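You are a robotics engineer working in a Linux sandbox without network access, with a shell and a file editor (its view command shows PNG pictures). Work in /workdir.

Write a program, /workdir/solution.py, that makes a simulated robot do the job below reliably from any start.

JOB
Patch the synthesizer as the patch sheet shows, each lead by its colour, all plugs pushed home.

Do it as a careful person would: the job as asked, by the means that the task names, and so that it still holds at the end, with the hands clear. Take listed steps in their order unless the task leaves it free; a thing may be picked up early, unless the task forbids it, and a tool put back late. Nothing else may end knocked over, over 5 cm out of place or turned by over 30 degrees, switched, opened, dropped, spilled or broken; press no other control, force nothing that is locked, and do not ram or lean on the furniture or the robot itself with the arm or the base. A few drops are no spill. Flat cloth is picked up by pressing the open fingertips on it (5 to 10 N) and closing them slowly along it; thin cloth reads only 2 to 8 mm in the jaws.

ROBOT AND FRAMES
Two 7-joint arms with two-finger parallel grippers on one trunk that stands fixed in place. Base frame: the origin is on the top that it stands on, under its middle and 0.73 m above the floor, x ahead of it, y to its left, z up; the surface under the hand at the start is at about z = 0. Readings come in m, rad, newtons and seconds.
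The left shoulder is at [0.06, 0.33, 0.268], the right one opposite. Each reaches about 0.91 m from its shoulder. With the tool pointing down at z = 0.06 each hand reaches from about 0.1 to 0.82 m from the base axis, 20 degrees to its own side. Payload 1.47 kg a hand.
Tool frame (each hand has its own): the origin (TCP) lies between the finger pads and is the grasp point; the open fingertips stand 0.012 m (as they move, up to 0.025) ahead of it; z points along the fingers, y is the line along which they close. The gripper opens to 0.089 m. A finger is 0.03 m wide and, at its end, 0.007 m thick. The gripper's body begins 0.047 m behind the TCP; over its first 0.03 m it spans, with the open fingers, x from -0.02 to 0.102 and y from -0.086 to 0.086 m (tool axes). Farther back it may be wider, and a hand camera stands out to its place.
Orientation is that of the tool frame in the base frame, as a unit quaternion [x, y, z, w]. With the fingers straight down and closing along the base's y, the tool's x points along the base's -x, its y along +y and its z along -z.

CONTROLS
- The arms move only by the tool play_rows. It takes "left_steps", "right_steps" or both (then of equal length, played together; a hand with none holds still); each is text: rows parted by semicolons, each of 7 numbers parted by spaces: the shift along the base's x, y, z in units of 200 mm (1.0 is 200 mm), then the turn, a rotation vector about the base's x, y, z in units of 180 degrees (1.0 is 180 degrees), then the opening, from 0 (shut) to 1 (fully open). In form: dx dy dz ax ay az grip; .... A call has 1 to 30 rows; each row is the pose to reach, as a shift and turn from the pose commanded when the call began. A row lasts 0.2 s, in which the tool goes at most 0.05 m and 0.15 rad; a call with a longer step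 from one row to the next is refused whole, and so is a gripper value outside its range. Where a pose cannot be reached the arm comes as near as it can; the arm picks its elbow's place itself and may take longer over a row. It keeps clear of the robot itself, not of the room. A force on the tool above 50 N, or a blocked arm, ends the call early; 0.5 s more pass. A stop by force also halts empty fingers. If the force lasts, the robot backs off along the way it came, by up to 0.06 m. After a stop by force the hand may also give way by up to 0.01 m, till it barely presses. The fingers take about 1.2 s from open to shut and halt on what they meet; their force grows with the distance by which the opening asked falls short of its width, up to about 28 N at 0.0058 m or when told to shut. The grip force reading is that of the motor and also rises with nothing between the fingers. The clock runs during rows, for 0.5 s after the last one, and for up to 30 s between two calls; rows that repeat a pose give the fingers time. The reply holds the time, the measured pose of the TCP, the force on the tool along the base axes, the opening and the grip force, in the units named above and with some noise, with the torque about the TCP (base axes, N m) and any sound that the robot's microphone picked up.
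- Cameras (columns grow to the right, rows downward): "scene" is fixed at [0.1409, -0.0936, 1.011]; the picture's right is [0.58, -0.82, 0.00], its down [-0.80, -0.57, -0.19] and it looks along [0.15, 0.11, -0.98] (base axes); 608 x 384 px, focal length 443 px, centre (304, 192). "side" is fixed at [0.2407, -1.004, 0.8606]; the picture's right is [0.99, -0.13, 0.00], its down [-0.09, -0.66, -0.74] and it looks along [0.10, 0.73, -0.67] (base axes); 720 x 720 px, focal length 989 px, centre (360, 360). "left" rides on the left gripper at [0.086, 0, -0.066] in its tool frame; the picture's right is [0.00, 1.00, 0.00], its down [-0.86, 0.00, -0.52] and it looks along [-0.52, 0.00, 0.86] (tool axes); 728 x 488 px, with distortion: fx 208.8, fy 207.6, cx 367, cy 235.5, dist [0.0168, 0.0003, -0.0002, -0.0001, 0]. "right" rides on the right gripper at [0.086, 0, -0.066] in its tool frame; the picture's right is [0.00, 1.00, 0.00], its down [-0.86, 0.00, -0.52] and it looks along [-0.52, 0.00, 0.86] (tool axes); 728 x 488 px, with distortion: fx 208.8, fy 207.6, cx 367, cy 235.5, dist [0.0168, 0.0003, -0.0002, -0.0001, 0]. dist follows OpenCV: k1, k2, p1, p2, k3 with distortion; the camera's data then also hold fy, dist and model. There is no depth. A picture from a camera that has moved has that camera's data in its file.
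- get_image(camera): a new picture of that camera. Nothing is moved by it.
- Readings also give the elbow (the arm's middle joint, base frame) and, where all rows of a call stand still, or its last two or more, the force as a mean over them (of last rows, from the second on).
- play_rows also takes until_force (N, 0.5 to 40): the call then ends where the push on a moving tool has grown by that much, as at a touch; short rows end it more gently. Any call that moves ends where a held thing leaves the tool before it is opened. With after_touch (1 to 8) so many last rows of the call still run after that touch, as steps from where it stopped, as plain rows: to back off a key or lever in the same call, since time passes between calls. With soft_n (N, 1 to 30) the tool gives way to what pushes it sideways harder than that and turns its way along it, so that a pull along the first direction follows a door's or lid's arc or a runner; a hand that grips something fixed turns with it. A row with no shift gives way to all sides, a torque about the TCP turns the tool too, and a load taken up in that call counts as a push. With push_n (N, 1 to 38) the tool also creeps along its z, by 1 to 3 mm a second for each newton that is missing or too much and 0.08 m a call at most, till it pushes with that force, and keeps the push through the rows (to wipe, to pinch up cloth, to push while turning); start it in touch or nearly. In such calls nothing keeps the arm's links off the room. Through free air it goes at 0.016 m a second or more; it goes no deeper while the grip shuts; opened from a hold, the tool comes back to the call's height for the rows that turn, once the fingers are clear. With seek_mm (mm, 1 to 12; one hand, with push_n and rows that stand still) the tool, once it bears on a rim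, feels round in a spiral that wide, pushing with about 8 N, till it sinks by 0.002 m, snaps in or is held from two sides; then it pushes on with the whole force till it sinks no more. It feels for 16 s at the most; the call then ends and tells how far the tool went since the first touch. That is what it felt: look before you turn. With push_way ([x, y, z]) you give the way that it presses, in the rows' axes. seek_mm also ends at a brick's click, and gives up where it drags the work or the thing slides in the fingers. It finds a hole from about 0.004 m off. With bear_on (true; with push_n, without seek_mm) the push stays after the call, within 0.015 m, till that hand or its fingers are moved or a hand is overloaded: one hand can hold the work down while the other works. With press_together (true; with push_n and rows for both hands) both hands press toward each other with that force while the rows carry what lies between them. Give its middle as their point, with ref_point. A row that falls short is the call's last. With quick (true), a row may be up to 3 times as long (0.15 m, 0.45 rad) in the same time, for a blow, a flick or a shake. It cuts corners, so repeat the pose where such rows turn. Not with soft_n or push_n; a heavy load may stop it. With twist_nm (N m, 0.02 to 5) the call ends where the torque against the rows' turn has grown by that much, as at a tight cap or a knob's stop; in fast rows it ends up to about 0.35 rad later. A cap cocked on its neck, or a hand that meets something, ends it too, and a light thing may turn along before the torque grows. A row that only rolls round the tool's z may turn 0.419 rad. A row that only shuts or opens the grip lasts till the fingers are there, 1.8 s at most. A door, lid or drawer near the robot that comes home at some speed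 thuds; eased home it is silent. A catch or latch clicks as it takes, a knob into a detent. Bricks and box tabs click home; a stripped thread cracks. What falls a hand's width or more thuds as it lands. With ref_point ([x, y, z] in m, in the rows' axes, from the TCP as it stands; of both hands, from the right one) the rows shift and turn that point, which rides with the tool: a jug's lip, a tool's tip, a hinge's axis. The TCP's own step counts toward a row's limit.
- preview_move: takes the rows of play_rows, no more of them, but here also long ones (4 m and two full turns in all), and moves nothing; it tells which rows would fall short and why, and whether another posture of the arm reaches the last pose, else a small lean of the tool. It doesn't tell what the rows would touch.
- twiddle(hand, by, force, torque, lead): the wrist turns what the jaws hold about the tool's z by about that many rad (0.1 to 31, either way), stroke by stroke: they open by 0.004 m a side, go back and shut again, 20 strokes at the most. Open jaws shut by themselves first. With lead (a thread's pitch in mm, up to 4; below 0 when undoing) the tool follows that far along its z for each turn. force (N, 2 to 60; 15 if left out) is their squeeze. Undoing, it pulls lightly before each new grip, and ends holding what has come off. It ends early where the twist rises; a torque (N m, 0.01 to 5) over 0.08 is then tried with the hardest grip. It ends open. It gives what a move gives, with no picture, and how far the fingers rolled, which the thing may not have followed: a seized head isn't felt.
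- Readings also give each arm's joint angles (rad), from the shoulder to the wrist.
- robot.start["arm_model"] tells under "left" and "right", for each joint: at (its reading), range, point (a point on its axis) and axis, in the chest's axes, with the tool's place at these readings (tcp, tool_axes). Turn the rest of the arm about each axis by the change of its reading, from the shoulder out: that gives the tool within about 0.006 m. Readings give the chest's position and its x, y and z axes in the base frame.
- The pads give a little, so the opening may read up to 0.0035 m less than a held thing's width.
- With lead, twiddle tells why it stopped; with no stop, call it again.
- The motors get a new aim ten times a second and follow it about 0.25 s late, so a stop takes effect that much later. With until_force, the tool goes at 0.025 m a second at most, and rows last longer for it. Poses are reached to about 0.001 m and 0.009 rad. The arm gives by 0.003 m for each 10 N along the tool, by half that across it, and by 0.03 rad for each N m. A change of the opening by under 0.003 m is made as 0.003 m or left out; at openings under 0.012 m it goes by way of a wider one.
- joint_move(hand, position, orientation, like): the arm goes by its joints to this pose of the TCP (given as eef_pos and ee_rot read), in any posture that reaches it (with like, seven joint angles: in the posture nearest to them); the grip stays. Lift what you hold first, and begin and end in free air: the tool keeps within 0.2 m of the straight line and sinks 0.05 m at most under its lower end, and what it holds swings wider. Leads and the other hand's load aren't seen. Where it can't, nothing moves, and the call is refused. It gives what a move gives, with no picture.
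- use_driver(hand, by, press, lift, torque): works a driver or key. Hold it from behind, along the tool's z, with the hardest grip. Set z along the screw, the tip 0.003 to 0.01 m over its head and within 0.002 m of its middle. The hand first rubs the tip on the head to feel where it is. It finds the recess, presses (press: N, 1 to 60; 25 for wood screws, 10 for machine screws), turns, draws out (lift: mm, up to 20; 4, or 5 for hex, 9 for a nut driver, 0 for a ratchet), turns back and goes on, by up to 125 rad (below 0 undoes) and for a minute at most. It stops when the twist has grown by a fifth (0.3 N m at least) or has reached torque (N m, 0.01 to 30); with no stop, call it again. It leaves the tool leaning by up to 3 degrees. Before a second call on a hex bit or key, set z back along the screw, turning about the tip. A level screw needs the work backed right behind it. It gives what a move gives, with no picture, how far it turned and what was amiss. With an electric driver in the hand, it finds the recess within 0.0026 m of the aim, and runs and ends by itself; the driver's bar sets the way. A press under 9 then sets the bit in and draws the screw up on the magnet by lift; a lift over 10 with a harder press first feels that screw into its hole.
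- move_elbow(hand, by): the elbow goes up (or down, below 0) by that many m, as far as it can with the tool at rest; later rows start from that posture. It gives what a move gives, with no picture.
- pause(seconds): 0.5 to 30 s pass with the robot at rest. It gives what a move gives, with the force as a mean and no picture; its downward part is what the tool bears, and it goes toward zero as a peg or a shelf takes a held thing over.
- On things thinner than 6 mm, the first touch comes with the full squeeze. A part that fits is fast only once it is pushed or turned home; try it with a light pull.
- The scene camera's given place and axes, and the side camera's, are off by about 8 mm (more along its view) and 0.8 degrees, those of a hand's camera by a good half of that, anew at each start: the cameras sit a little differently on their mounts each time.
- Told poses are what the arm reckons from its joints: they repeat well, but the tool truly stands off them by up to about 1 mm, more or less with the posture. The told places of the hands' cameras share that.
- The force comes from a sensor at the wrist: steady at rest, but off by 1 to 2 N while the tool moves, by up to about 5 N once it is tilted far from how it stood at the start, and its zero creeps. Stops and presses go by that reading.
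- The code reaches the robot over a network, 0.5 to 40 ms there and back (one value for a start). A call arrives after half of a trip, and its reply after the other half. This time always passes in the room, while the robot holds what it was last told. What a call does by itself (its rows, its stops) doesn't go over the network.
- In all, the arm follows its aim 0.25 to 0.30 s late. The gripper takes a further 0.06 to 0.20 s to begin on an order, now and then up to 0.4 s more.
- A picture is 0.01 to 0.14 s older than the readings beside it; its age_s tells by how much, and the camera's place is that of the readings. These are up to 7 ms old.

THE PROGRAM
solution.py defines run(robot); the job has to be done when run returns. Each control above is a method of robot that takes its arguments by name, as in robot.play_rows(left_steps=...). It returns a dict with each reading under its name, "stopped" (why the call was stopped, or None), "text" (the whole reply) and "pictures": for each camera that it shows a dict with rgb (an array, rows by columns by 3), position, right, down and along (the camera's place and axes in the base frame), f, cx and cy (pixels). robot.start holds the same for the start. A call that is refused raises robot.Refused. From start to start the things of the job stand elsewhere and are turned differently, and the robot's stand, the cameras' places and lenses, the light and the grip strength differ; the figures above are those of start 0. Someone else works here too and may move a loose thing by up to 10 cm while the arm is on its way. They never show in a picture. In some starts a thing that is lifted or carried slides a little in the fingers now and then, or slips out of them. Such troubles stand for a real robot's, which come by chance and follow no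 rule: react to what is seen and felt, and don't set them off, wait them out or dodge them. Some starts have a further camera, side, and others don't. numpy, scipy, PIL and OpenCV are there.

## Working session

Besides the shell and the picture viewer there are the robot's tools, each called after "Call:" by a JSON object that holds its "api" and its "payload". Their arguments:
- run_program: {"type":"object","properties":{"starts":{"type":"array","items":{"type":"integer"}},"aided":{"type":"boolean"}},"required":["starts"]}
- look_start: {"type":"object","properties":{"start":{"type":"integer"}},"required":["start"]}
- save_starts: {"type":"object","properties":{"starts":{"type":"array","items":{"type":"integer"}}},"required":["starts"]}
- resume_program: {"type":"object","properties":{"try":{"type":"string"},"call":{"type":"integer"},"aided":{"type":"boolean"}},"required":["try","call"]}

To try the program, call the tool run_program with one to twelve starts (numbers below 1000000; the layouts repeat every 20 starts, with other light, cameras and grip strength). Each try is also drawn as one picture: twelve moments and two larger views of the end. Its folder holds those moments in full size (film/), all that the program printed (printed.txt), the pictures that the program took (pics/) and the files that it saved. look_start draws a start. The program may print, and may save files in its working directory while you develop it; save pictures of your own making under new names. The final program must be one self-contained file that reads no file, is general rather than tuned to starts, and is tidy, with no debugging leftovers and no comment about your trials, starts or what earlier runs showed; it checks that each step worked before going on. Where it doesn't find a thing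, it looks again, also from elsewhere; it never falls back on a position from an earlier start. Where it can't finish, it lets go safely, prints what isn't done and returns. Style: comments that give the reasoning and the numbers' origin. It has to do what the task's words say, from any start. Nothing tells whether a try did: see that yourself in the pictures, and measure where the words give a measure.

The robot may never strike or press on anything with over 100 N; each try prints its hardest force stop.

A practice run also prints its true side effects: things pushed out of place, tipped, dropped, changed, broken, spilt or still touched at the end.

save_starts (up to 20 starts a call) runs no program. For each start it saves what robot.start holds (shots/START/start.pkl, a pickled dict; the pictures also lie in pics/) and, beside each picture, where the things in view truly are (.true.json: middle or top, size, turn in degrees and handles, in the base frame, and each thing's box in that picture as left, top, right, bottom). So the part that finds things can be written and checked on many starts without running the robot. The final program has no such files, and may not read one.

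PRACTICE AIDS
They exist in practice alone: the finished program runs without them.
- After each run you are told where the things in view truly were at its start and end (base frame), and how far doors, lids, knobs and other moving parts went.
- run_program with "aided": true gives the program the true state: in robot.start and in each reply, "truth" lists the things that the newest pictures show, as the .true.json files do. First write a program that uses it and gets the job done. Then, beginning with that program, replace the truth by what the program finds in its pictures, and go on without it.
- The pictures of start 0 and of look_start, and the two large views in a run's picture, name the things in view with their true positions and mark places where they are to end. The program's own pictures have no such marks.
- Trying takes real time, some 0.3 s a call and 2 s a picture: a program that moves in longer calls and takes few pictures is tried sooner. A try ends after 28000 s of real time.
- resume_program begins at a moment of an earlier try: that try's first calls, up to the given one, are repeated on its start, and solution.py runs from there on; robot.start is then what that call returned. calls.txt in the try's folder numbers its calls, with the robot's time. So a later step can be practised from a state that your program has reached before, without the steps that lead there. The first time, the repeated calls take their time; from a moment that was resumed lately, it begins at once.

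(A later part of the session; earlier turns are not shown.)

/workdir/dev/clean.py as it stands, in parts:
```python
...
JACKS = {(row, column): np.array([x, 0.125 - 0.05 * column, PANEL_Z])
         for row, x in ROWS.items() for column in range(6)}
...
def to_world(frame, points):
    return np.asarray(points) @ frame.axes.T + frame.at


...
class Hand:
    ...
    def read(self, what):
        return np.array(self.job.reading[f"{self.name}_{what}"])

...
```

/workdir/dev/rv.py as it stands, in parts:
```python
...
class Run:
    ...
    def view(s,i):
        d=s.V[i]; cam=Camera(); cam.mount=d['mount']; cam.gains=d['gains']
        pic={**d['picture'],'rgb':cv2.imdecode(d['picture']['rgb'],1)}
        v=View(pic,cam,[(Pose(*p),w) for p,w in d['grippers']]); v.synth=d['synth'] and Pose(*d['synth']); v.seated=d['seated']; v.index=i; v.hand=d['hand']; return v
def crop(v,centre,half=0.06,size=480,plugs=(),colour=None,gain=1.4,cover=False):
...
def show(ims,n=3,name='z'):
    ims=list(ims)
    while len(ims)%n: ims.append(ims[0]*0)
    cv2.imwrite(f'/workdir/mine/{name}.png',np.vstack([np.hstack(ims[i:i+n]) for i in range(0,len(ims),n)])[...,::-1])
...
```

Call:
{"api": "run_program", "payload": {"starts": [103,202,203,204,205,207,209,210,211,219,215,212]}}

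```text
start 103: the program ran to its end; ended at 3320 s after 2010 calls; force stops 0; side effects: none; picture: runs/033_start103/film.png
truly, at the start (base frame, m): yellow synthesizer lead middle [0.415, -0.181, 0.013]; yellow synthesizer plug middle [0.274, -0.159, 0.017], turned -90.0 degrees; yellow synthesizer plug middle [0.274, -0.203, 0.017], turned -90.0 degrees; green synthesizer lead middle [0.415, 0.344, 0.013]; green synthesizer plug middle [0.274, 0.366, 0.017], turned -90.0 degrees; green synthesizer plug middle [0.274, 0.322, 0.017], turned -90.0 degrees; red synthesizer lead middle [0.415, -0.276, 0.013]; red synthesizer plug middle [0.274, -0.254, 0.017], turned -90.0 degrees; red synthesizer plug middle [0.274, -0.298, 0.017], turned -90.0 degrees; blue synthesizer lead middle [0.415, 0.249, 0.013]; blue synthesizer plug middle [0.274, 0.271, 0.017], turned -90.0 degrees; blue synthesizer plug middle [0.274, 0.227, 0.017], turned -90.0 degrees; desktop synthesizer middle [0.37, 0.034, 0.045], turned -90.0 degrees; synthesizer kit board middle [0.37, 0.034, 0.005], turned -90.0 degrees; patch sheet middle [0.645, 0.027, 0.133], turned -90.0 degrees
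truly, at the end (base frame, m): yellow synthesizer lead middle [0.291, 0.02, 0.172]; yellow synthesizer plug middle [0.366, 0.109, 0.076], turned -31.0 degrees; yellow synthesizer plug middle [0.31, -0.091, 0.076], turned -109.0 degrees; green synthesizer lead middle [0.405, -0.025, 0.129]; green synthesizer plug middle [0.365, -0.091, 0.076], turned -125.0 degrees; green synthesizer plug middle [0.311, 0.009, 0.076], turned -37.0 degrees; red synthesizer lead middle [0.391, 0.111, 0.169]; red synthesizer plug middle [0.366, 0.01, 0.076], turned -77.0 degrees; red synthesizer plug middle [0.311, 0.159, 0.076], turned 18.0 degrees; blue synthesizer lead middle [0.411, 0.26, 0.013]; blue synthesizer plug middle [0.271, 0.239, 0.017], turned -74.0 degrees; blue synthesizer plug middle [0.278, 0.225, 0.017], turned -84.0 degrees
Trouble: the plug slipped out of the grip.
Trouble: the right hand did not close on the plug.
Trouble: the blue plug is not where it was.
Trouble: the blue plug is not where it was.
Trouble: the blue plug is not where it was.
Trouble: the blue plug is not where it was.
Trouble: the blue plug is not where it was.
Trouble: no loose blue plug is to be seen.
Trouble: no loose blue plug is to be seen.
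Trouble: no loose blue plug is to be seen.
Trouble: no loose blue plug is to be seen.
Trouble: no loose blue plug is to be seen.
Trouble: the blue plug is not where it was.
Trouble: the blue plug is not where it was.
Trouble: the blue plug is not where it was.
Trouble: the blue plug is not where it was.
Trouble: the blue plug is not where it was.
Trouble: the blue plug is not where it was.
Trouble: the blue plug is not where it was.
Trouble: the blue plug is not where it was.
Not done: no blue plug is in the OUT jack 1; no blue plug is in the IN jack 3.

start 202: the program ran to its end; ended at 1808 s after 909 calls; force stops 0; side effects: none; picture: runs/033_start202/film.png
truly, at the start (base frame, m): yellow synthesizer lead middle [0.414, -0.296, 0.013]; yellow synthesizer plug middle [0.273, -0.274, 0.017], turned -90.0 degrees; yellow synthesizer plug middle [0.274, -0.318, 0.017], turned -90.0 degrees; green synthesizer lead middle [0.41, 0.229, 0.013]; green synthesizer plug middle [0.269, 0.251, 0.017], turned -90.0 degrees; green synthesizer plug middle [0.27, 0.207, 0.017], turned -90.0 degrees; red synthesizer lead middle [0.415, -0.39, 0.013]; red synthesizer plug middle [0.274, -0.369, 0.017], turned -90.0 degrees; red synthesizer plug middle [0.274, -0.413, 0.017], turned -90.0 degrees; blue synthesizer lead middle [0.411, 0.135, 0.013]; blue synthesizer plug middle [0.27, 0.156, 0.017], turned -90.0 degrees; blue synthesizer plug middle [0.27, 0.112, 0.017], turned -90.0 degrees; desktop synthesizer middle [0.368, -0.081, 0.045], turned -90.0 degrees; synthesizer kit board middle [0.368, -0.081, 0.005], turned -90.0 degrees; patch sheet middle [0.649, -0.054, 0.133], turned -90.0 degrees
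truly, at the end (base frame, m): yellow synthesizer lead middle [0.391, -0.112, 0.146]; yellow synthesizer plug middle [0.363, -0.005, 0.076], turned -135.0 degrees; yellow synthesizer plug middle [0.309, -0.206, 0.076], turned -152.0 degrees; green synthesizer lead middle [0.345, -0.143, 0.211]; green synthesizer plug middle [0.364, -0.205, 0.076], turned 56.0 degrees; green synthesizer plug middle [0.308, -0.106, 0.076], turned -117.0 degrees; red synthesizer lead middle [0.38, -0.011, 0.114]; red synthesizer plug middle [0.363, -0.106, 0.076], turned 84.0 degrees; red synthesizer plug middle [0.307, 0.044, 0.076], turned 33.0 degrees; blue synthesizer lead middle [0.35, -0.06, 0.119]; blue synthesizer plug middle [0.362, 0.044, 0.076], turned -155.0 degrees; blue synthesizer plug middle [0.308, -0.056, 0.076], turned -84.0 degrees
Trouble: the plug slipped out of the grip.
Laying the yellow plug down: the plug slipped out of the grip.
All four leads are patched.

start 203: the program ran to its end; ended at 1618 s after 838 calls; force stops 0; side effects: none; picture: runs/033_start203/film.png
truly, at the start (base frame, m): yellow synthesizer lead middle [0.415, -0.182, 0.013]; yellow synthesizer plug middle [0.274, -0.159, 0.017], turned -90.0 degrees; yellow synthesizer plug middle [0.274, -0.203, 0.017], turned -90.0 degrees; green synthesizer lead middle [0.415, 0.343, 0.013]; green synthesizer plug middle [0.274, 0.366, 0.017], turned -90.0 degrees; green synthesizer plug middle [0.274, 0.322, 0.017], turned -90.0 degrees; red synthesizer lead middle [0.415, -0.276, 0.013]; red synthesizer plug middle [0.274, -0.254, 0.017], turned -90.0 degrees; red synthesizer plug middle [0.274, -0.298, 0.017], turned -90.0 degrees; blue synthesizer lead middle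 [0.415, 0.249, 0.013]; blue synthesizer plug middle [0.274, 0.271, 0.017], turned -90.0 degrees; blue synthesizer plug middle [0.274, 0.227, 0.017], turned -90.0 degrees; desktop synthesizer middle [0.37, 0.034, 0.045], turned -90.0 degrees; patch sheet middle [0.645, 0.027, 0.133], turned -90.0 degrees; synthesizer kit board middle [0.37, 0.034, 0.005], turned -90.0 degrees
truly, at the end (base frame, m): yellow synthesizer lead middle [0.392, 0.014, 0.128]; yellow synthesizer plug middle [0.366, 0.109, 0.076], turned -125.0 degrees; yellow synthesizer plug middle [0.311, -0.091, 0.076], turned -113.0 degrees; green synthesizer lead middle [0.404, -0.026, 0.124]; green synthesizer plug middle [0.365, -0.091, 0.076], turned -133.0 degrees; green synthesizer plug middle [0.311, 0.009, 0.076], turned -37.0 degrees; red synthesizer lead middle [0.379, 0.114, 0.116]; red synthesizer plug middle [0.366, 0.009, 0.076], turned -82.0 degrees; red synthesizer plug middle [0.311, 0.159, 0.076], turned 19.0 degrees; blue synthesizer lead middle [0.4, 0.079, 0.118]; blue synthesizer plug middle [0.311, 0.059, 0.076], turned -76.0 degrees; blue synthesizer plug middle [0.366, 0.159, 0.076], turned 0.0 degrees
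A cord has tugged at the hand.
A cord has tugged at the hand.
All four leads are patched.

start 204: the program ran to its end; ended at 1621 s after 794 calls; force stops 0; side effects: none; picture: runs/033_start204/film.png
truly, at the start (base frame, m): yellow synthesizer lead middle [0.416, -0.201, 0.013]; yellow synthesizer plug middle [0.275, -0.179, 0.017], turned -90.0 degrees; yellow synthesizer plug middle [0.276, -0.223, 0.017], turned -90.0 degrees; green synthesizer lead middle [0.414, 0.324, 0.013]; green synthesizer plug middle [0.273, 0.346, 0.017], turned -90.0 degrees; green synthesizer plug middle [0.274, 0.302, 0.017], turned -90.0 degrees; red synthesizer lead middle [0.417, -0.295, 0.013]; red synthesizer plug middle [0.276, -0.274, 0.017], turned -90.0 degrees; red synthesizer plug middle [0.276, -0.318, 0.017], turned -90.0 degrees; blue synthesizer lead middle [0.414, 0.23, 0.013]; blue synthesizer plug middle [0.274, 0.251, 0.017], turned -90.0 degrees; blue synthesizer plug middle [0.274, 0.207, 0.017], turned -90.0 degrees; desktop synthesizer middle [0.371, 0.014, 0.045], turned -90.0 degrees; synthesizer kit board middle [0.371, 0.014, 0.005], turned -90.0 degrees; patch sheet middle [0.645, 0.027, 0.133], turned -90.0 degrees
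truly, at the end (base frame, m): yellow synthesizer lead middle [0.362, 0.008, 0.127]; yellow synthesizer plug middle [0.366, 0.089, 0.076], turned -95.0 degrees; yellow synthesizer plug middle [0.311, -0.111, 0.076], turned -120.0 degrees; green synthesizer lead middle [0.359, -0.088, 0.129]; green synthesizer plug middle [0.311, -0.011, 0.076], turned -166.0 degrees; green synthesizer plug middle [0.366, -0.111, 0.076], turned 14.0 degrees; red synthesizer lead middle [0.386, 0.08, 0.116]; red synthesizer plug middle [0.366, -0.011, 0.076], turned -85.0 degrees; red synthesizer plug middle [0.311, 0.139, 0.076], turned -2.0 degrees; blue synthesizer lead middle [0.395, 0.093, 0.109]; blue synthesizer plug middle [0.311, 0.039, 0.076], turned -83.0 degrees; blue synthesizer plug middle [0.365, 0.139, 0.076], turned -6.0 degrees
Trouble: the plug slipped out of the grip.
The left hand is held back on its way up.
All four leads are patched.

start 205: the program ran to its end; ended at 1535 s after 760 calls; force stops 0; side effects: none; picture: runs/033_start205/film.png
truly, at the start (base frame, m): yellow synthesizer lead middle [0.364, -0.188, 0.013]; yellow synthesizer plug middle [0.224, -0.166, 0.017], turned -90.0 degrees; yellow synthesizer plug middle [0.224, -0.21, 0.017], turned -90.0 degrees; green synthesizer lead middle [0.364, 0.337, 0.013]; green synthesizer plug middle [0.223, 0.359, 0.017], turned -90.0 degrees; green synthesizer plug middle [0.223, 0.315, 0.017], turned -90.0 degrees; red synthesizer lead middle [0.364, -0.283, 0.013]; red synthesizer plug middle [0.224, -0.261, 0.017], turned -90.0 degrees; red synthesizer plug middle [0.224, -0.305, 0.017], turned -90.0 degrees; blue synthesizer lead middle [0.364, 0.242, 0.013]; blue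 synthesizer plug middle [0.223, 0.264, 0.017], turned -90.0 degrees; blue synthesizer plug middle [0.223, 0.22, 0.017], turned -90.0 degrees; desktop synthesizer middle [0.319, 0.027, 0.045], turned -90.0 degrees; patch sheet middle [0.593, 0.039, 0.133], turned -90.0 degrees; synthesizer kit board middle [0.319, 0.027, 0.005], turned -90.0 degrees
truly, at the end (base frame, m): yellow synthesizer lead middle [0.334, -0.009, 0.139]; yellow synthesizer plug middle [0.315, 0.102, 0.076], turned 114.0 degrees; yellow synthesizer plug middle [0.26, -0.098, 0.076], turned -149.0 degrees; green synthesizer lead middle [0.353, -0.039, 0.118]; green synthesizer plug middle [0.315, -0.098, 0.076], turned -149.0 degrees; green synthesizer plug middle [0.26, 0.002, 0.076], turned -28.0 degrees; red synthesizer lead middle [0.345, 0.103, 0.138]; red synthesizer plug middle [0.315, 0.002, 0.076], turned -83.0 degrees; red synthesizer plug middle [0.26, 0.152, 0.076], turned 24.0 degrees; blue synthesizer lead middle [0.27, 0.119, 0.204]; blue synthesizer plug middle [0.315, 0.152, 0.076], turned 84.0 degrees; blue synthesizer plug middle [0.26, 0.052, 0.076], turned 145.0 degrees
All four leads are patched.

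start 207: the program ran to its end; ended at 1648 s after 825 calls; force stops 0; side effects: none; picture: runs/033_start207/film.png
truly, at the start (base frame, m): yellow synthesizer lead middle [0.408, -0.218, 0.013]; yellow synthesizer plug middle [0.267, -0.203, 0.017], turned -87.0 degrees; yellow synthesizer plug middle [0.269, -0.247, 0.017], turned -87.0 degrees; green synthesizer lead middle [0.382, 0.306, 0.013]; green synthesizer plug middle [0.241, 0.322, 0.017], turned -87.0 degrees; green synthesizer plug middle [0.243, 0.278, 0.017], turned -87.0 degrees; red synthesizer lead middle [0.413, -0.312, 0.013]; red synthesizer plug middle [0.271, -0.298, 0.017], turned -87.0 degrees; red synthesizer plug middle [0.273, -0.342, 0.017], turned -87.0 degrees; blue synthesizer lead middle [0.387, 0.212, 0.013]; blue synthesizer plug middle [0.245, 0.227, 0.017], turned -87.0 degrees; blue synthesizer plug middle [0.248, 0.183, 0.017], turned -87.0 degrees; desktop synthesizer middle [0.353, -0.005, 0.045], turned -87.0 degrees; synthesizer kit board middle [0.353, -0.005, 0.005], turned -87.0 degrees; patch sheet middle [0.645, -0.012, 0.133], turned -90.0 degrees
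truly, at the end (base frame, m): yellow synthesizer lead middle [0.273, -0.011, 0.149]; yellow synthesizer plug middle [0.344, 0.069, 0.076], turned -78.0 degrees; yellow synthesizer plug middle [0.299, -0.133, 0.076], turned -122.0 degrees; green synthesizer lead middle [0.364, -0.132, 0.125]; green synthesizer plug middle [0.354, -0.13, 0.076], turned -138.0 degrees; green synthesizer plug middle [0.294, -0.033, 0.076], turned -38.0 degrees; red synthesizer lead middle [0.374, 0.065, 0.119]; red synthesizer plug middle [0.349, -0.03, 0.076], turned -82.0 degrees; red synthesizer plug middle [0.287, 0.117, 0.076], turned 22.0 degrees; blue synthesizer lead middle [0.381, 0.046, 0.123]; blue synthesizer plug middle [0.292, 0.017, 0.076], turned -87.0 degrees; blue synthesizer plug middle [0.342, 0.12, 0.076], turned -16.0 degrees
The right hand is held back on its way up.
The right hand is held back on its way up.
Trouble: the right hand did not close on the plug.
Trouble: the plug slipped out of the grip.
All four leads are patched.

start 209: the program ran to its end; ended at 1595 s after 811 calls; force stops 0; side effects: none; picture: runs/033_start209/film.png
truly, at the start (base frame, m): yellow synthesizer lead middle [0.363, -0.208, 0.013]; yellow synthesizer plug middle [0.222, -0.189, 0.017], turned -89.0 degrees; yellow synthesizer plug middle [0.223, -0.233, 0.017], turned -89.0 degrees; green synthesizer lead middle [0.353, 0.317, 0.013]; green synthesizer plug middle [0.212, 0.336, 0.017], turned -89.0 degrees; green synthesizer plug middle [0.213, 0.292, 0.017], turned -89.0 degrees; red synthesizer lead middle [0.365, -0.303, 0.013]; red synthesizer plug middle [0.224, -0.284, 0.017], turned -89.0 degrees; red synthesizer plug middle [0.225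, -0.328, 0.017], turned -89.0 degrees; blue synthesizer lead middle [0.354, 0.222, 0.013]; blue synthesizer plug middle [0.214, 0.241, 0.017], turned -89.0 degrees; blue synthesizer plug middle [0.215, 0.197, 0.017], turned -89.0 degrees; patch sheet middle [0.595, 0.027, 0.133], turned -90.0 degrees; desktop synthesizer middle [0.314, 0.006, 0.045], turned -89.0 degrees; synthesizer kit board middle [0.314, 0.006, 0.005], turned -89.0 degrees
truly, at the end (base frame, m): yellow synthesizer lead middle [0.277, 0.017, 0.114]; yellow synthesizer plug middle [0.308, 0.081, 0.081], turned -139.0 degrees; yellow synthesizer plug middle [0.257, -0.12, 0.076], turned -162.0 degrees; green synthesizer lead middle [0.35, -0.065, 0.118]; green synthesizer plug middle [0.312, -0.119, 0.076], turned -152.0 degrees; green synthesizer plug middle [0.255, -0.02, 0.076], turned -25.0 degrees; red synthesizer lead middle [0.335, 0.088, 0.128]; red synthesizer plug middle [0.31, -0.019, 0.076], turned -85.0 degrees; red synthesizer plug middle [0.252, 0.13, 0.076], turned 23.0 degrees; blue synthesizer lead middle [0.34, 0.05, 0.163]; blue synthesizer plug middle [0.307, 0.131, 0.076], turned 71.0 degrees; blue synthesizer plug middle [0.254, 0.03, 0.076], turned -35.0 degrees
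All four leads are patched.

start 210: the program ran to its end; ended at 1662 s after 838 calls; force stops 0; side effects: none; picture: runs/033_start210/film.png
truly, at the start (base frame, m): yellow synthesizer lead middle [0.364, -0.238, 0.013]; yellow synthesizer plug middle [0.224, -0.216, 0.017], turned -90.0 degrees; yellow synthesizer plug middle [0.224, -0.26, 0.017], turned -90.0 degrees; green synthesizer lead middle [0.364, 0.287, 0.013]; green synthesizer plug middle [0.223, 0.309, 0.017], turned -90.0 degrees; green synthesizer plug middle [0.223, 0.265, 0.017], turned -90.0 degrees; red synthesizer lead middle [0.364, -0.333, 0.013]; red synthesizer plug middle [0.224, -0.311, 0.017], turned -90.0 degrees; red synthesizer plug middle [0.224, -0.355, 0.017], turned -90.0 degrees; blue synthesizer lead middle [0.364, 0.192, 0.013]; blue synthesizer plug middle [0.223, 0.214, 0.017], turned -90.0 degrees; blue synthesizer plug middle [0.223, 0.17, 0.017], turned -90.0 degrees; patch sheet middle [0.595, -0.023, 0.133], turned -90.0 degrees; desktop synthesizer middle [0.32, -0.023, 0.045], turned -90.0 degrees; synthesizer kit board middle [0.32, -0.023, 0.005], turned -90.0 degrees
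truly, at the end (base frame, m): yellow synthesizer lead middle [0.34, -0.062, 0.149]; yellow synthesizer plug middle [0.315, 0.052, 0.076], turned 117.0 degrees; yellow synthesizer plug middle [0.26, -0.148, 0.076], turned -138.0 degrees; green synthesizer lead middle [0.355, -0.088, 0.127]; green synthesizer plug middle [0.315, -0.148, 0.076], turned -135.0 degrees; green synthesizer plug middle [0.26, -0.048, 0.076], turned -26.0 degrees; red synthesizer lead middle [0.34, 0.057, 0.154]; red synthesizer plug middle [0.315, -0.048, 0.076], turned -86.0 degrees; red synthesizer plug middle [0.26, 0.102, 0.076], turned 19.0 degrees; blue synthesizer lead middle [0.318, 0.005, 0.11]; blue synthesizer plug middle [0.314, 0.102, 0.076], turned 100.0 degrees; blue synthesizer plug middle [0.259, 0.002, 0.076], turned -88.0 degrees
Trouble: the plug slipped out of the grip.
Trouble: the left arm finds no way for the plug.
Laying the yellow plug down: the left arm finds no way for the plug.
All four leads are patched.

start 211: the program ran to its end; ended at 1428 s after 723 calls; force stops 0; side effects: none; picture: runs/033_start211/film.png
truly, at the start (base frame, m): yellow synthesizer lead middle [0.414, -0.188, 0.013]; yellow synthesizer plug middle [0.274, -0.166, 0.017], turned -90.0 degrees; yellow synthesizer plug middle [0.274, -0.21, 0.017], turned -90.0 degrees; green synthesizer lead middle [0.414, 0.337, 0.013]; green synthesizer plug middle [0.273, 0.359, 0.017], turned -90.0 degrees; green synthesizer plug middle [0.273, 0.315, 0.017], turned -90.0 degrees; red synthesizer lead middle [0.414, -0.283, 0.013]; red synthesizer plug middle [0.274, -0.261, 0.017], turned -90.0 degrees; red synthesizer plug middle [0.274, -0.305, 0.017], turned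 -90.0 degrees; blue synthesizer lead middle [0.414, 0.242, 0.013]; blue synthesizer plug middle [0.273, 0.264, 0.017], turned -90.0 degrees; blue synthesizer plug middle [0.273, 0.22, 0.017], turned -90.0 degrees; desktop synthesizer middle [0.369, 0.027, 0.045], turned -90.0 degrees; synthesizer kit board middle [0.369, 0.027, 0.005], turned -90.0 degrees; patch sheet middle [0.645, 0.027, 0.133], turned -90.0 degrees
truly, at the end (base frame, m): yellow synthesizer lead middle [0.376, 0.027, 0.138]; yellow synthesizer plug middle [0.365, 0.102, 0.076], turned -122.0 degrees; yellow synthesizer plug middle [0.31, -0.098, 0.076], turned -111.0 degrees; green synthesizer lead middle [0.341, -0.074, 0.127]; green synthesizer plug middle [0.365, -0.098, 0.076], turned -159.0 degrees; green synthesizer plug middle [0.31, 0.002, 0.076], turned -36.0 degrees; red synthesizer lead middle [0.396, 0.097, 0.116]; red synthesizer plug middle [0.365, 0.002, 0.076], turned -80.0 degrees; red synthesizer plug middle [0.31, 0.152, 0.076], turned 7.0 degrees; blue synthesizer lead middle [0.402, 0.078, 0.118]; blue synthesizer plug middle [0.31, 0.052, 0.076], turned -73.0 degrees; blue synthesizer plug middle [0.365, 0.152, 0.076], turned -4.0 degrees
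The right hand is held back on its way up.
The right hand is held back on its way up.
All four leads are patched.

start 219: the program ran to its end; ended at 1736 s after 905 calls; force stops 0; side effects: none; picture: runs/033_start219/film.png
truly, at the start (base frame, m): yellow synthesizer lead middle [0.414, -0.238, 0.013]; yellow synthesizer plug middle [0.274, -0.216, 0.017], turned -90.0 degrees; yellow synthesizer plug middle [0.274, -0.26, 0.017], turned -90.0 degrees; green synthesizer lead middle [0.414, 0.287, 0.013]; green synthesizer plug middle [0.273, 0.309, 0.017], turned -90.0 degrees; green synthesizer plug middle [0.273, 0.265, 0.017], turned -90.0 degrees; red synthesizer lead middle [0.414, -0.333, 0.013]; red synthesizer plug middle [0.274, -0.311, 0.017], turned -90.0 degrees; red synthesizer plug middle [0.274, -0.355, 0.017], turned -90.0 degrees; blue synthesizer lead middle [0.414, 0.192, 0.013]; blue synthesizer plug middle [0.273, 0.214, 0.017], turned -90.0 degrees; blue synthesizer plug middle [0.273, 0.17, 0.017], turned -90.0 degrees; desktop synthesizer middle [0.37, -0.023, 0.045], turned -90.0 degrees; synthesizer kit board middle [0.37, -0.023, 0.005], turned -90.0 degrees; patch sheet middle [0.645, -0.023, 0.133], turned -90.0 degrees
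truly, at the end (base frame, m): yellow synthesizer lead middle [0.291, -0.029, 0.172]; yellow synthesizer plug middle [0.365, 0.052, 0.076], turned -92.0 degrees; yellow synthesizer plug middle [0.31, -0.147, 0.076], turned -122.0 degrees; green synthesizer lead middle [0.399, -0.12, 0.12]; green synthesizer plug middle [0.365, -0.148, 0.076], turned -146.0 degrees; green synthesizer plug middle [0.31, -0.048, 0.076], turned -35.0 degrees; red synthesizer lead middle [0.4, 0.046, 0.123]; red synthesizer plug middle [0.365, -0.048, 0.076], turned -94.0 degrees; red synthesizer plug middle [0.31, 0.102, 0.076], turned 13.0 degrees; blue synthesizer lead middle [0.404, 0.034, 0.125]; blue synthesizer plug middle [0.31, 0.002, 0.076], turned -98.0 degrees; blue synthesizer plug middle [0.365, 0.102, 0.076], turned 4.0 degrees
A cord has tugged at the hand.
A cord has tugged at the hand.
A cord has tugged at the hand.
A cord has tugged at the hand.
All four leads are patched.

start 215: the program ran to its end; ended at 1666 s after 851 calls; force stops 0; side effects: none; picture: runs/033_start215/film.png
truly, at the start (base frame, m): yellow synthesizer lead middle [0.414, -0.138, 0.013]; yellow synthesizer plug middle [0.274, -0.116, 0.017], turned -90.0 degrees; yellow synthesizer plug middle [0.274, -0.16, 0.017], turned -90.0 degrees; green synthesizer lead middle [0.414, 0.387, 0.013]; green synthesizer plug middle [0.273, 0.409, 0.017], turned -90.0 degrees; green synthesizer plug middle [0.273, 0.365, 0.017], turned -90.0 degrees; red synthesizer lead middle [0.414, -0.233, 0.013]; red synthesizer plug middle [0.274, -0.211, 0.017], turned -90.0 degrees; red synthesizer plug middle [0.274, -0.255, 0.017], turned -90.0 degrees; blue synthesizer lead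 middle [0.414, 0.292, 0.013]; blue synthesizer plug middle [0.273, 0.314, 0.017], turned -90.0 degrees; blue synthesizer plug middle [0.273, 0.27, 0.017], turned -90.0 degrees; desktop synthesizer middle [0.369, 0.077, 0.045], turned -90.0 degrees; synthesizer kit board middle [0.369, 0.077, 0.005], turned -90.0 degrees; patch sheet middle [0.645, 0.077, 0.133], turned -90.0 degrees
truly, at the end (base frame, m): yellow synthesizer lead middle [0.385, 0.047, 0.154]; yellow synthesizer plug middle [0.365, 0.152, 0.076], turned -115.0 degrees; yellow synthesizer plug middle [0.31, -0.048, 0.076], turned -100.0 degrees; green synthesizer lead middle [0.317, -0.003, 0.209]; green synthesizer plug middle [0.365, -0.048, 0.076], turned 94.0 degrees; green synthesizer plug middle [0.309, 0.052, 0.076], turned 160.0 degrees; red synthesizer lead middle [0.393, 0.149, 0.133]; red synthesizer plug middle [0.365, 0.052, 0.076], turned -83.0 degrees; red synthesizer plug middle [0.31, 0.202, 0.076], turned 26.0 degrees; blue synthesizer lead middle [0.402, 0.121, 0.138]; blue synthesizer plug middle [0.31, 0.102, 0.076], turned -76.0 degrees; blue synthesizer plug middle [0.365, 0.202, 0.076], turned 45.0 degrees
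A cord has tugged at the hand.
A cord has tugged at the hand.
All four leads are patched.

start 212: the program ran to its end; ended at 1387 s after 703 calls; force stops 0; side effects: none; picture: runs/033_start212/film.png
truly, at the start (base frame, m): yellow synthesizer lead middle [0.414, -0.138, 0.013]; yellow synthesizer plug middle [0.274, -0.116, 0.017], turned -90.0 degrees; yellow synthesizer plug middle [0.274, -0.16, 0.017], turned -90.0 degrees; green synthesizer lead middle [0.414, 0.387, 0.013]; green synthesizer plug middle [0.273, 0.409, 0.017], turned -90.0 degrees; green synthesizer plug middle [0.273, 0.365, 0.017], turned -90.0 degrees; red synthesizer lead middle [0.414, -0.233, 0.013]; red synthesizer plug middle [0.274, -0.211, 0.017], turned -90.0 degrees; red synthesizer plug middle [0.274, -0.255, 0.017], turned -90.0 degrees; blue synthesizer lead middle [0.414, 0.292, 0.013]; blue synthesizer plug middle [0.273, 0.314, 0.017], turned -90.0 degrees; blue synthesizer plug middle [0.273, 0.27, 0.017], turned -90.0 degrees; desktop synthesizer middle [0.369, 0.077, 0.045], turned -90.0 degrees; synthesizer kit board middle [0.369, 0.077, 0.005], turned -90.0 degrees; patch sheet middle [0.645, 0.077, 0.133], turned -90.0 degrees
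truly, at the end (base frame, m): yellow synthesizer lead middle [0.391, 0.054, 0.135]; yellow synthesizer plug middle [0.365, 0.153, 0.076], turned -107.0 degrees; yellow synthesizer plug middle [0.31, -0.048, 0.076], turned -101.0 degrees; green synthesizer lead middle [0.299, -0.02, 0.121]; green synthesizer plug middle [0.365, -0.048, 0.076], turned 176.0 degrees; green synthesizer plug middle [0.31, 0.052, 0.076], turned 159.0 degrees; red synthesizer lead middle [0.395, 0.148, 0.124]; red synthesizer plug middle [0.365, 0.053, 0.076], turned -80.0 degrees; red synthesizer plug middle [0.31, 0.202, 0.076], turned 7.0 degrees; blue synthesizer lead middle [0.401, 0.124, 0.126]; blue synthesizer plug middle [0.31, 0.102, 0.076], turned -75.0 degrees; blue synthesizer plug middle [0.365, 0.202, 0.076], turned 41.0 degrees
All four leads are patched.
```

```bash
cd /workdir; ./sm 033_start209 | cut -c1-200; n=$(grep -c SNAP runs/033_start209/log.txt); ./sg 033_start209 $((n-1)) . 330 | sed -n '/^bring/,$p' | sed -E "s/q \[[^]]*\]//; s/'head pan, tilt: [^']*',? ?//" | grep -v '^joint' | cut -c1-260 | head -60
```

```text
== 033_start209
0@82 red d-r OUT3 s x push_home snap 
1@206 red g-r regrip IN0 s s push_home snap 
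2@398 green d-l IN3 s ssnap 
3@532 green g-l regrip OUT5 s x push_home snap 
4@717 blue d-l OUT0 s x push_home snap 
5@868 blue g-r draw_out 
6@940 blue g-l regrip IN2 s ssnap 
7@1118 yellow d-r IN5 s s push_home snap 
8@1243 yellow g-l draw_out 
9@1323 yellow g-r regrip OUT1 s x push_home inspect inspect "All four leads are patched." END 
bring yellow ('OUT', 1) False
play_ r #656 t1456 [0.3551, -0.0396, 0.3323]  F [-0.6, 1.3, 0.7] w 0.0149 3.5 
play_ r #657 t1460 [0.3302, 0.0202, 0.3479]  F [-0.6, 0.5, -0.3] w 0.0149 3.5 
play_ r #658 t1463 [0.3083, 0.0811, 0.3472]  F [-0.4, 0.0, -0.7] w 0.0149 3.5 
play_ r #660 t1469 [0.308, 0.0805, 0.2487]  F [-0.2, 0.2, 0.2] w 0.0149 3.5 
play_ r #662 t1475 [0.3075, 0.0805, 0.1491]  F [-0.5, 0.3, 0.1] w 0.0149 3.5 
view 83 right [ 0.29 -0.005 0.219]
<- bring 29.9s 80
find_hole ('OUT', 1)
play_ r #664 t1477 [0.3082, 0.0811, 0.1387]  F [-0.1, 0.2, 0.2] w 0.0149 4 
play_ r #665 t1483 [0.3081, 0.0809, 0.1268]  F [-1.0, -1.7, 3.5] w 0.0149 8 
<- find_hole 9.9s True
NOTE t1486 ['the right tool went since the first touch: [-0.0006, -0.0005, -0.0073]', 'stopped in row 5 (right hand): it sank and bears again, or is held from two sides; the commanded pose is now the measured one']
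play_ r #666 t1486 [0.3078, 0.0804, 0.1187]  F [0.1, 0.4, 0.7] w 0.0149 ['the right tool went since the first touch: [-0.0006, -0.0005, -0.0073]', 'stopped in row 5 (right hand): it sank and bears again, or is held from two sides; the commanded pose is now the
play_ r #667 t1503 [0.308, 0.0797, 0.1173]  F [-2.9, 4.0, 8.6] w 0.0149 ['the right tool went since the first touch: [0.0002, -0.0008, -0.0015]']
play_ r #668 t1504 [0.3079, 0.0797, 0.1173]  F [-0.1, 0.4, 0.1] w 0.0259 
push_home ('OUT', 1)
play_ r #670 t1506 [0.3087, 0.0811, 0.1484]  F [0.0, 0.5, 0.1] w 0.0259 
play_ r #671 t1508 [0.3087, 0.0811, 0.1484]  F [-0.1, 0.5, 0.0] w 0.0108 
play_ r #672 t1512 [0.3086, 0.0831, 0.1316]  F [-2.6, -0.5, 30.6] w 0.01 
play_ r #673 t1514 [0.3082, 0.0827, 0.1323]  F [0.0, 0.4, 0.2] w 0.0259 
play_ r #675 t1516 [0.3083, 0.0817, 0.1482]  F [-0.1, 0.5, -0.2] w 0.0259 
play_ r #676 t1517 [0.3083, 0.0817, 0.1481]  F [0.1, 0.5, -0.1] w 0.01 
play_ r #677 t1522 [0.3089, 0.0818, 0.1311]  F [-2.4, -1.3, 38.1] w 0.0111 
play_ r #678 t1524 [0.3082, 0.0811, 0.1323]  F [-0.2, 0.6, 0.2] w 0.0265 
leave yellow
play_ r #680 t1526 [0.3082, 0.0807, 0.14]  F [0.2, 0.3, 0.3] w 0.0365 
view 84 right [ 0.291 -0.006 0.209]
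play_ r #681 t1529 [0.3023, 0.0465, 0.1514]  F [0.1, 0.9, 0.0] w 0.0365 3 
play_ r #682 t1533 [0.3018, 0.0467, 0.2433]  F [0.2, 0.5, 0.0] w 0.0365 3 
play_ r #683 t1536 [0.3024, 0.0465, 0.3101]  F [-0.1, 0.3, -0.1] w 0.0365 3 
TRUTH []
TRUTH []
inspect
view 85 right [0.224 0.007 0.419]
view 86 left [0.13 0.132 0.33 ]
view 87 left [0.234 0.209 0.332]
view 88 right [ 0.128 -0.119 0.334]
view 89 right [ 0.191 -0.182 0.334]
<- fit_plug 0.4s ([86, 87, 88, 89], 'red', 'c[ 0.31 -0.0181 0.0788] ax[-0.008 0.005 -1. ]', [[0.92, 0.87], [0.86, 0.93], [0.76, 0.82], [0.98, 0.97]])
<- fit_plug 0.2s ([86, 87, 88, 89], 'red', 'c[0.2524 0.1302 0.0787] ax[ 0.013 0.015 -1. ]', [[1.0, 0.98], [1.0, 0.93], [1.0, 0.98], [1.0, 0.92]])
<- fit_plug 0.2s ([86, 87, 88, 89], 'green', 'c[ 0.2554 -0.0197 0.078 ] ax[-0.03 -0.004 -1. ]', [[0.99, 0.9], [0.69, 0.76], [1.0, 0.94], [1.0, 0.95]])
<- fit_plug 0.2s ([86, 87, 88, 89], 'green', 'c[ 0.3119 -0.1181 0.0769] ax[ 0.005 -0.001 -1. ]', [[0.73, 0.76], [1.0, 0.86], [0.99, 0.92], [1.0, 0.93]])
<- fit_plug 0.1s ([86, 87, 88, 89], 'blue', 'c[0.3074 0.1309 0.0768] ax[ 0.003 0.006 -1. ]', [[0.88, 0.91], [0.76, 0.79], [1.0, 0.98], [1.0, 0.82]])
<- fit_plug 0.2s ([86, 87, 88, 89], 'blue', 'c[0.2538 0.0286 0.0795] ax[-0.017 -0.074 -0.997]', [[0.83, 0.8], [0.93, 0.91], [0.86, 0.79], [0.85, 0.84]])
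<- fit_plug 0.2s ([86, 87, 88, 89], 'yellow', 'c[ 0.2585 -0.1188 0.0771] ax[ 0.063 0.01 -0.998]', [[1.0, 0.93], [1.0, 0.86], [1.0, 0.99], [1.0, 0.97]])
<- fit_plug 0.2s ([86, 87, 88, 89], 'yellow', 'c[0.3096 0.0797 0.0804] ax[ 0.049 -0.078 -0.996]', [[1.0, 0.77], [1.0, 0.84], [0.86, 0.57], [0.91, 0.54]])
inspect
view 90 right [0.222 0.011 0.419]
view 91 left [0.13 0.131 0.33 ]
view 92 left [0.236 0.21 0.332]
view 93 right [ 0.128 -0.119 0.333]
view 94 right [ 0.191 -0.183 0.334]
<- fit_plug 0.1s ([91, 92, 93, 94], 'red', 'c[ 0.3101 -0.0181 0.0787] ax[-0.001 0.01 -1. ]', [[0.92, 0.86], [0.86, 0.94], [0.74, 0.82], [0.98, 0.97]])
<- fit_plug 0.2s ([91, 92, 93, 94], 'red', 'c[0.2523 0.1299 0.0788] ax[ 0.01 0.007 -1. ]', [[1.0, 0.97], [1.0, 0.94], [1.0, 0.97], [1.0, 0.92]])
<- fit_plug 0.2s ([91, 92, 93, 94], 'green', 'c[ 0.2555 -0.0199 0.078 ] ax[-0.024 0.001 -1. ]', [[1.0, 0.9], [0.68, 0.76], [1.0, 0.95], [1.0, 0.96]])
<- fit_plug 0.2s ([91, 92, 93, 94], 'green', 'c[ 0.3119 -0.1181 0.077 ] ax[ 0.008 0.003 -1. ]', [[0.73, 0.74], [1.0, 0.85], [0.98, 0.92], [1.0, 0.94]])
<- fit_plug 0.2s ([91, 92, 93, 94], 'blue', 'c[0.3073 0.1307 0.0766] ax[-0.004 0.005 -1. ]', [[0.89, 0.9], [0.76, 0.79], [1.0, 0.98], [1.0, 0.81]])
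<- fit_plug 0.2s ([91, 92, 93, 94], 'blue', 'c[0.2538 0.0284 0.0798] ax[-0.018 -0.074 -0.997]', [[0.82, 0.81], [0.94, 0.9], [0.85, 0.82], [0.84, 0.85]])
<- fit_plug 0.2s ([91, 92, 93, 94], 'yellow', 'c[ 0.2582 -0.119 0.0779] ax[ 0.046 0.004 -0.999]', [[1.0, 0.93], [1.0, 0.88], [1.0, 0.99], [1.0, 0.98]])
```

```bash
cd /workdir; ./sm 033_start103 | cut -c1-200
```

```text
== 033_start103
0@84 red d-r OUT3 s x push_home snap 
1@205 red g-r regrip IN0 s s push_home snap 
2@397 green d-l IN3 s ssnap 
3@527 green g-l regrip OUT5 s ssnap 
4@713 blue d-l  t805 the held thing left the tool "Trouble: the plug slipped out of the grip." 
5@818 blue g-r  t868 the held thing left the tool "Trouble: the right hand did not close on the plug." 
6@883 blue g-r "Trouble: the blue plug is not where it was." 
7@977 blue g-r "Trouble: the blue plug is not where it was." 
8@1066 blue g-l "Trouble: the blue plug is not where it was." 
9@1152 blue g-r "Trouble: the blue plug is not where it was." 
10@1248 yellow d-r IN5 s ssnap 
11@1358 yellow g-r draw_out 
12@1443 yellow g-r regrip OUT1 s x push_home snap inspect 
13@1672 blue d-r "Trouble: the blue plug is not where it was." 
14@1765 blue "Trouble: no loose blue plug is to be seen." 
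15@1905 blue "Trouble: no loose blue plug is to be seen." 
16@2030 blue "Trouble: no loose blue plug is to be seen." 
17@2166 blue "Trouble: no loose blue plug is to be seen." inspect 
18@2334 blue "Trouble: no loose blue plug is to be seen." 
19@2476 blue g-l "Trouble: the blue plug is not where it was." 
20@2570 blue g-l "Trouble: the blue plug is not where it was." 
21@2673 blue g-l "Trouble: the blue plug is not where it was." 
22@2782 blue g-r "Trouble: the blue plug is not where it was." inspect 
23@2898 blue g-l "Trouble: the blue plug is not where it was." 
24@2990 blue g-l "Trouble: the blue plug is not where it was." 
25@3097 blue g-r "Trouble: the blue plug is not where it was." 
26@3192 blue g-l "Trouble: the blue plug is not where it was." inspect "Not done: no blue plug is in the OUT jack 1; no blue plug is in the IN jack 3." END 
```

```bash
cd /workdir; cat > dev/t45.py <<'E'
exec(open('/workdir/dev/rv.py').read())
r=Run('033_start209'); ims=[]
for i in (83,84,85,86,87,88,89,91,92):
    v=r.view(i); c=to_world(v.synth,JACKS[('OUT',1)])+0.015*Z
    ims.append(crop(v,c,0.045,400))
show(ims,3)
E
python3 dev/t45.py
```

```text
(no output)
```

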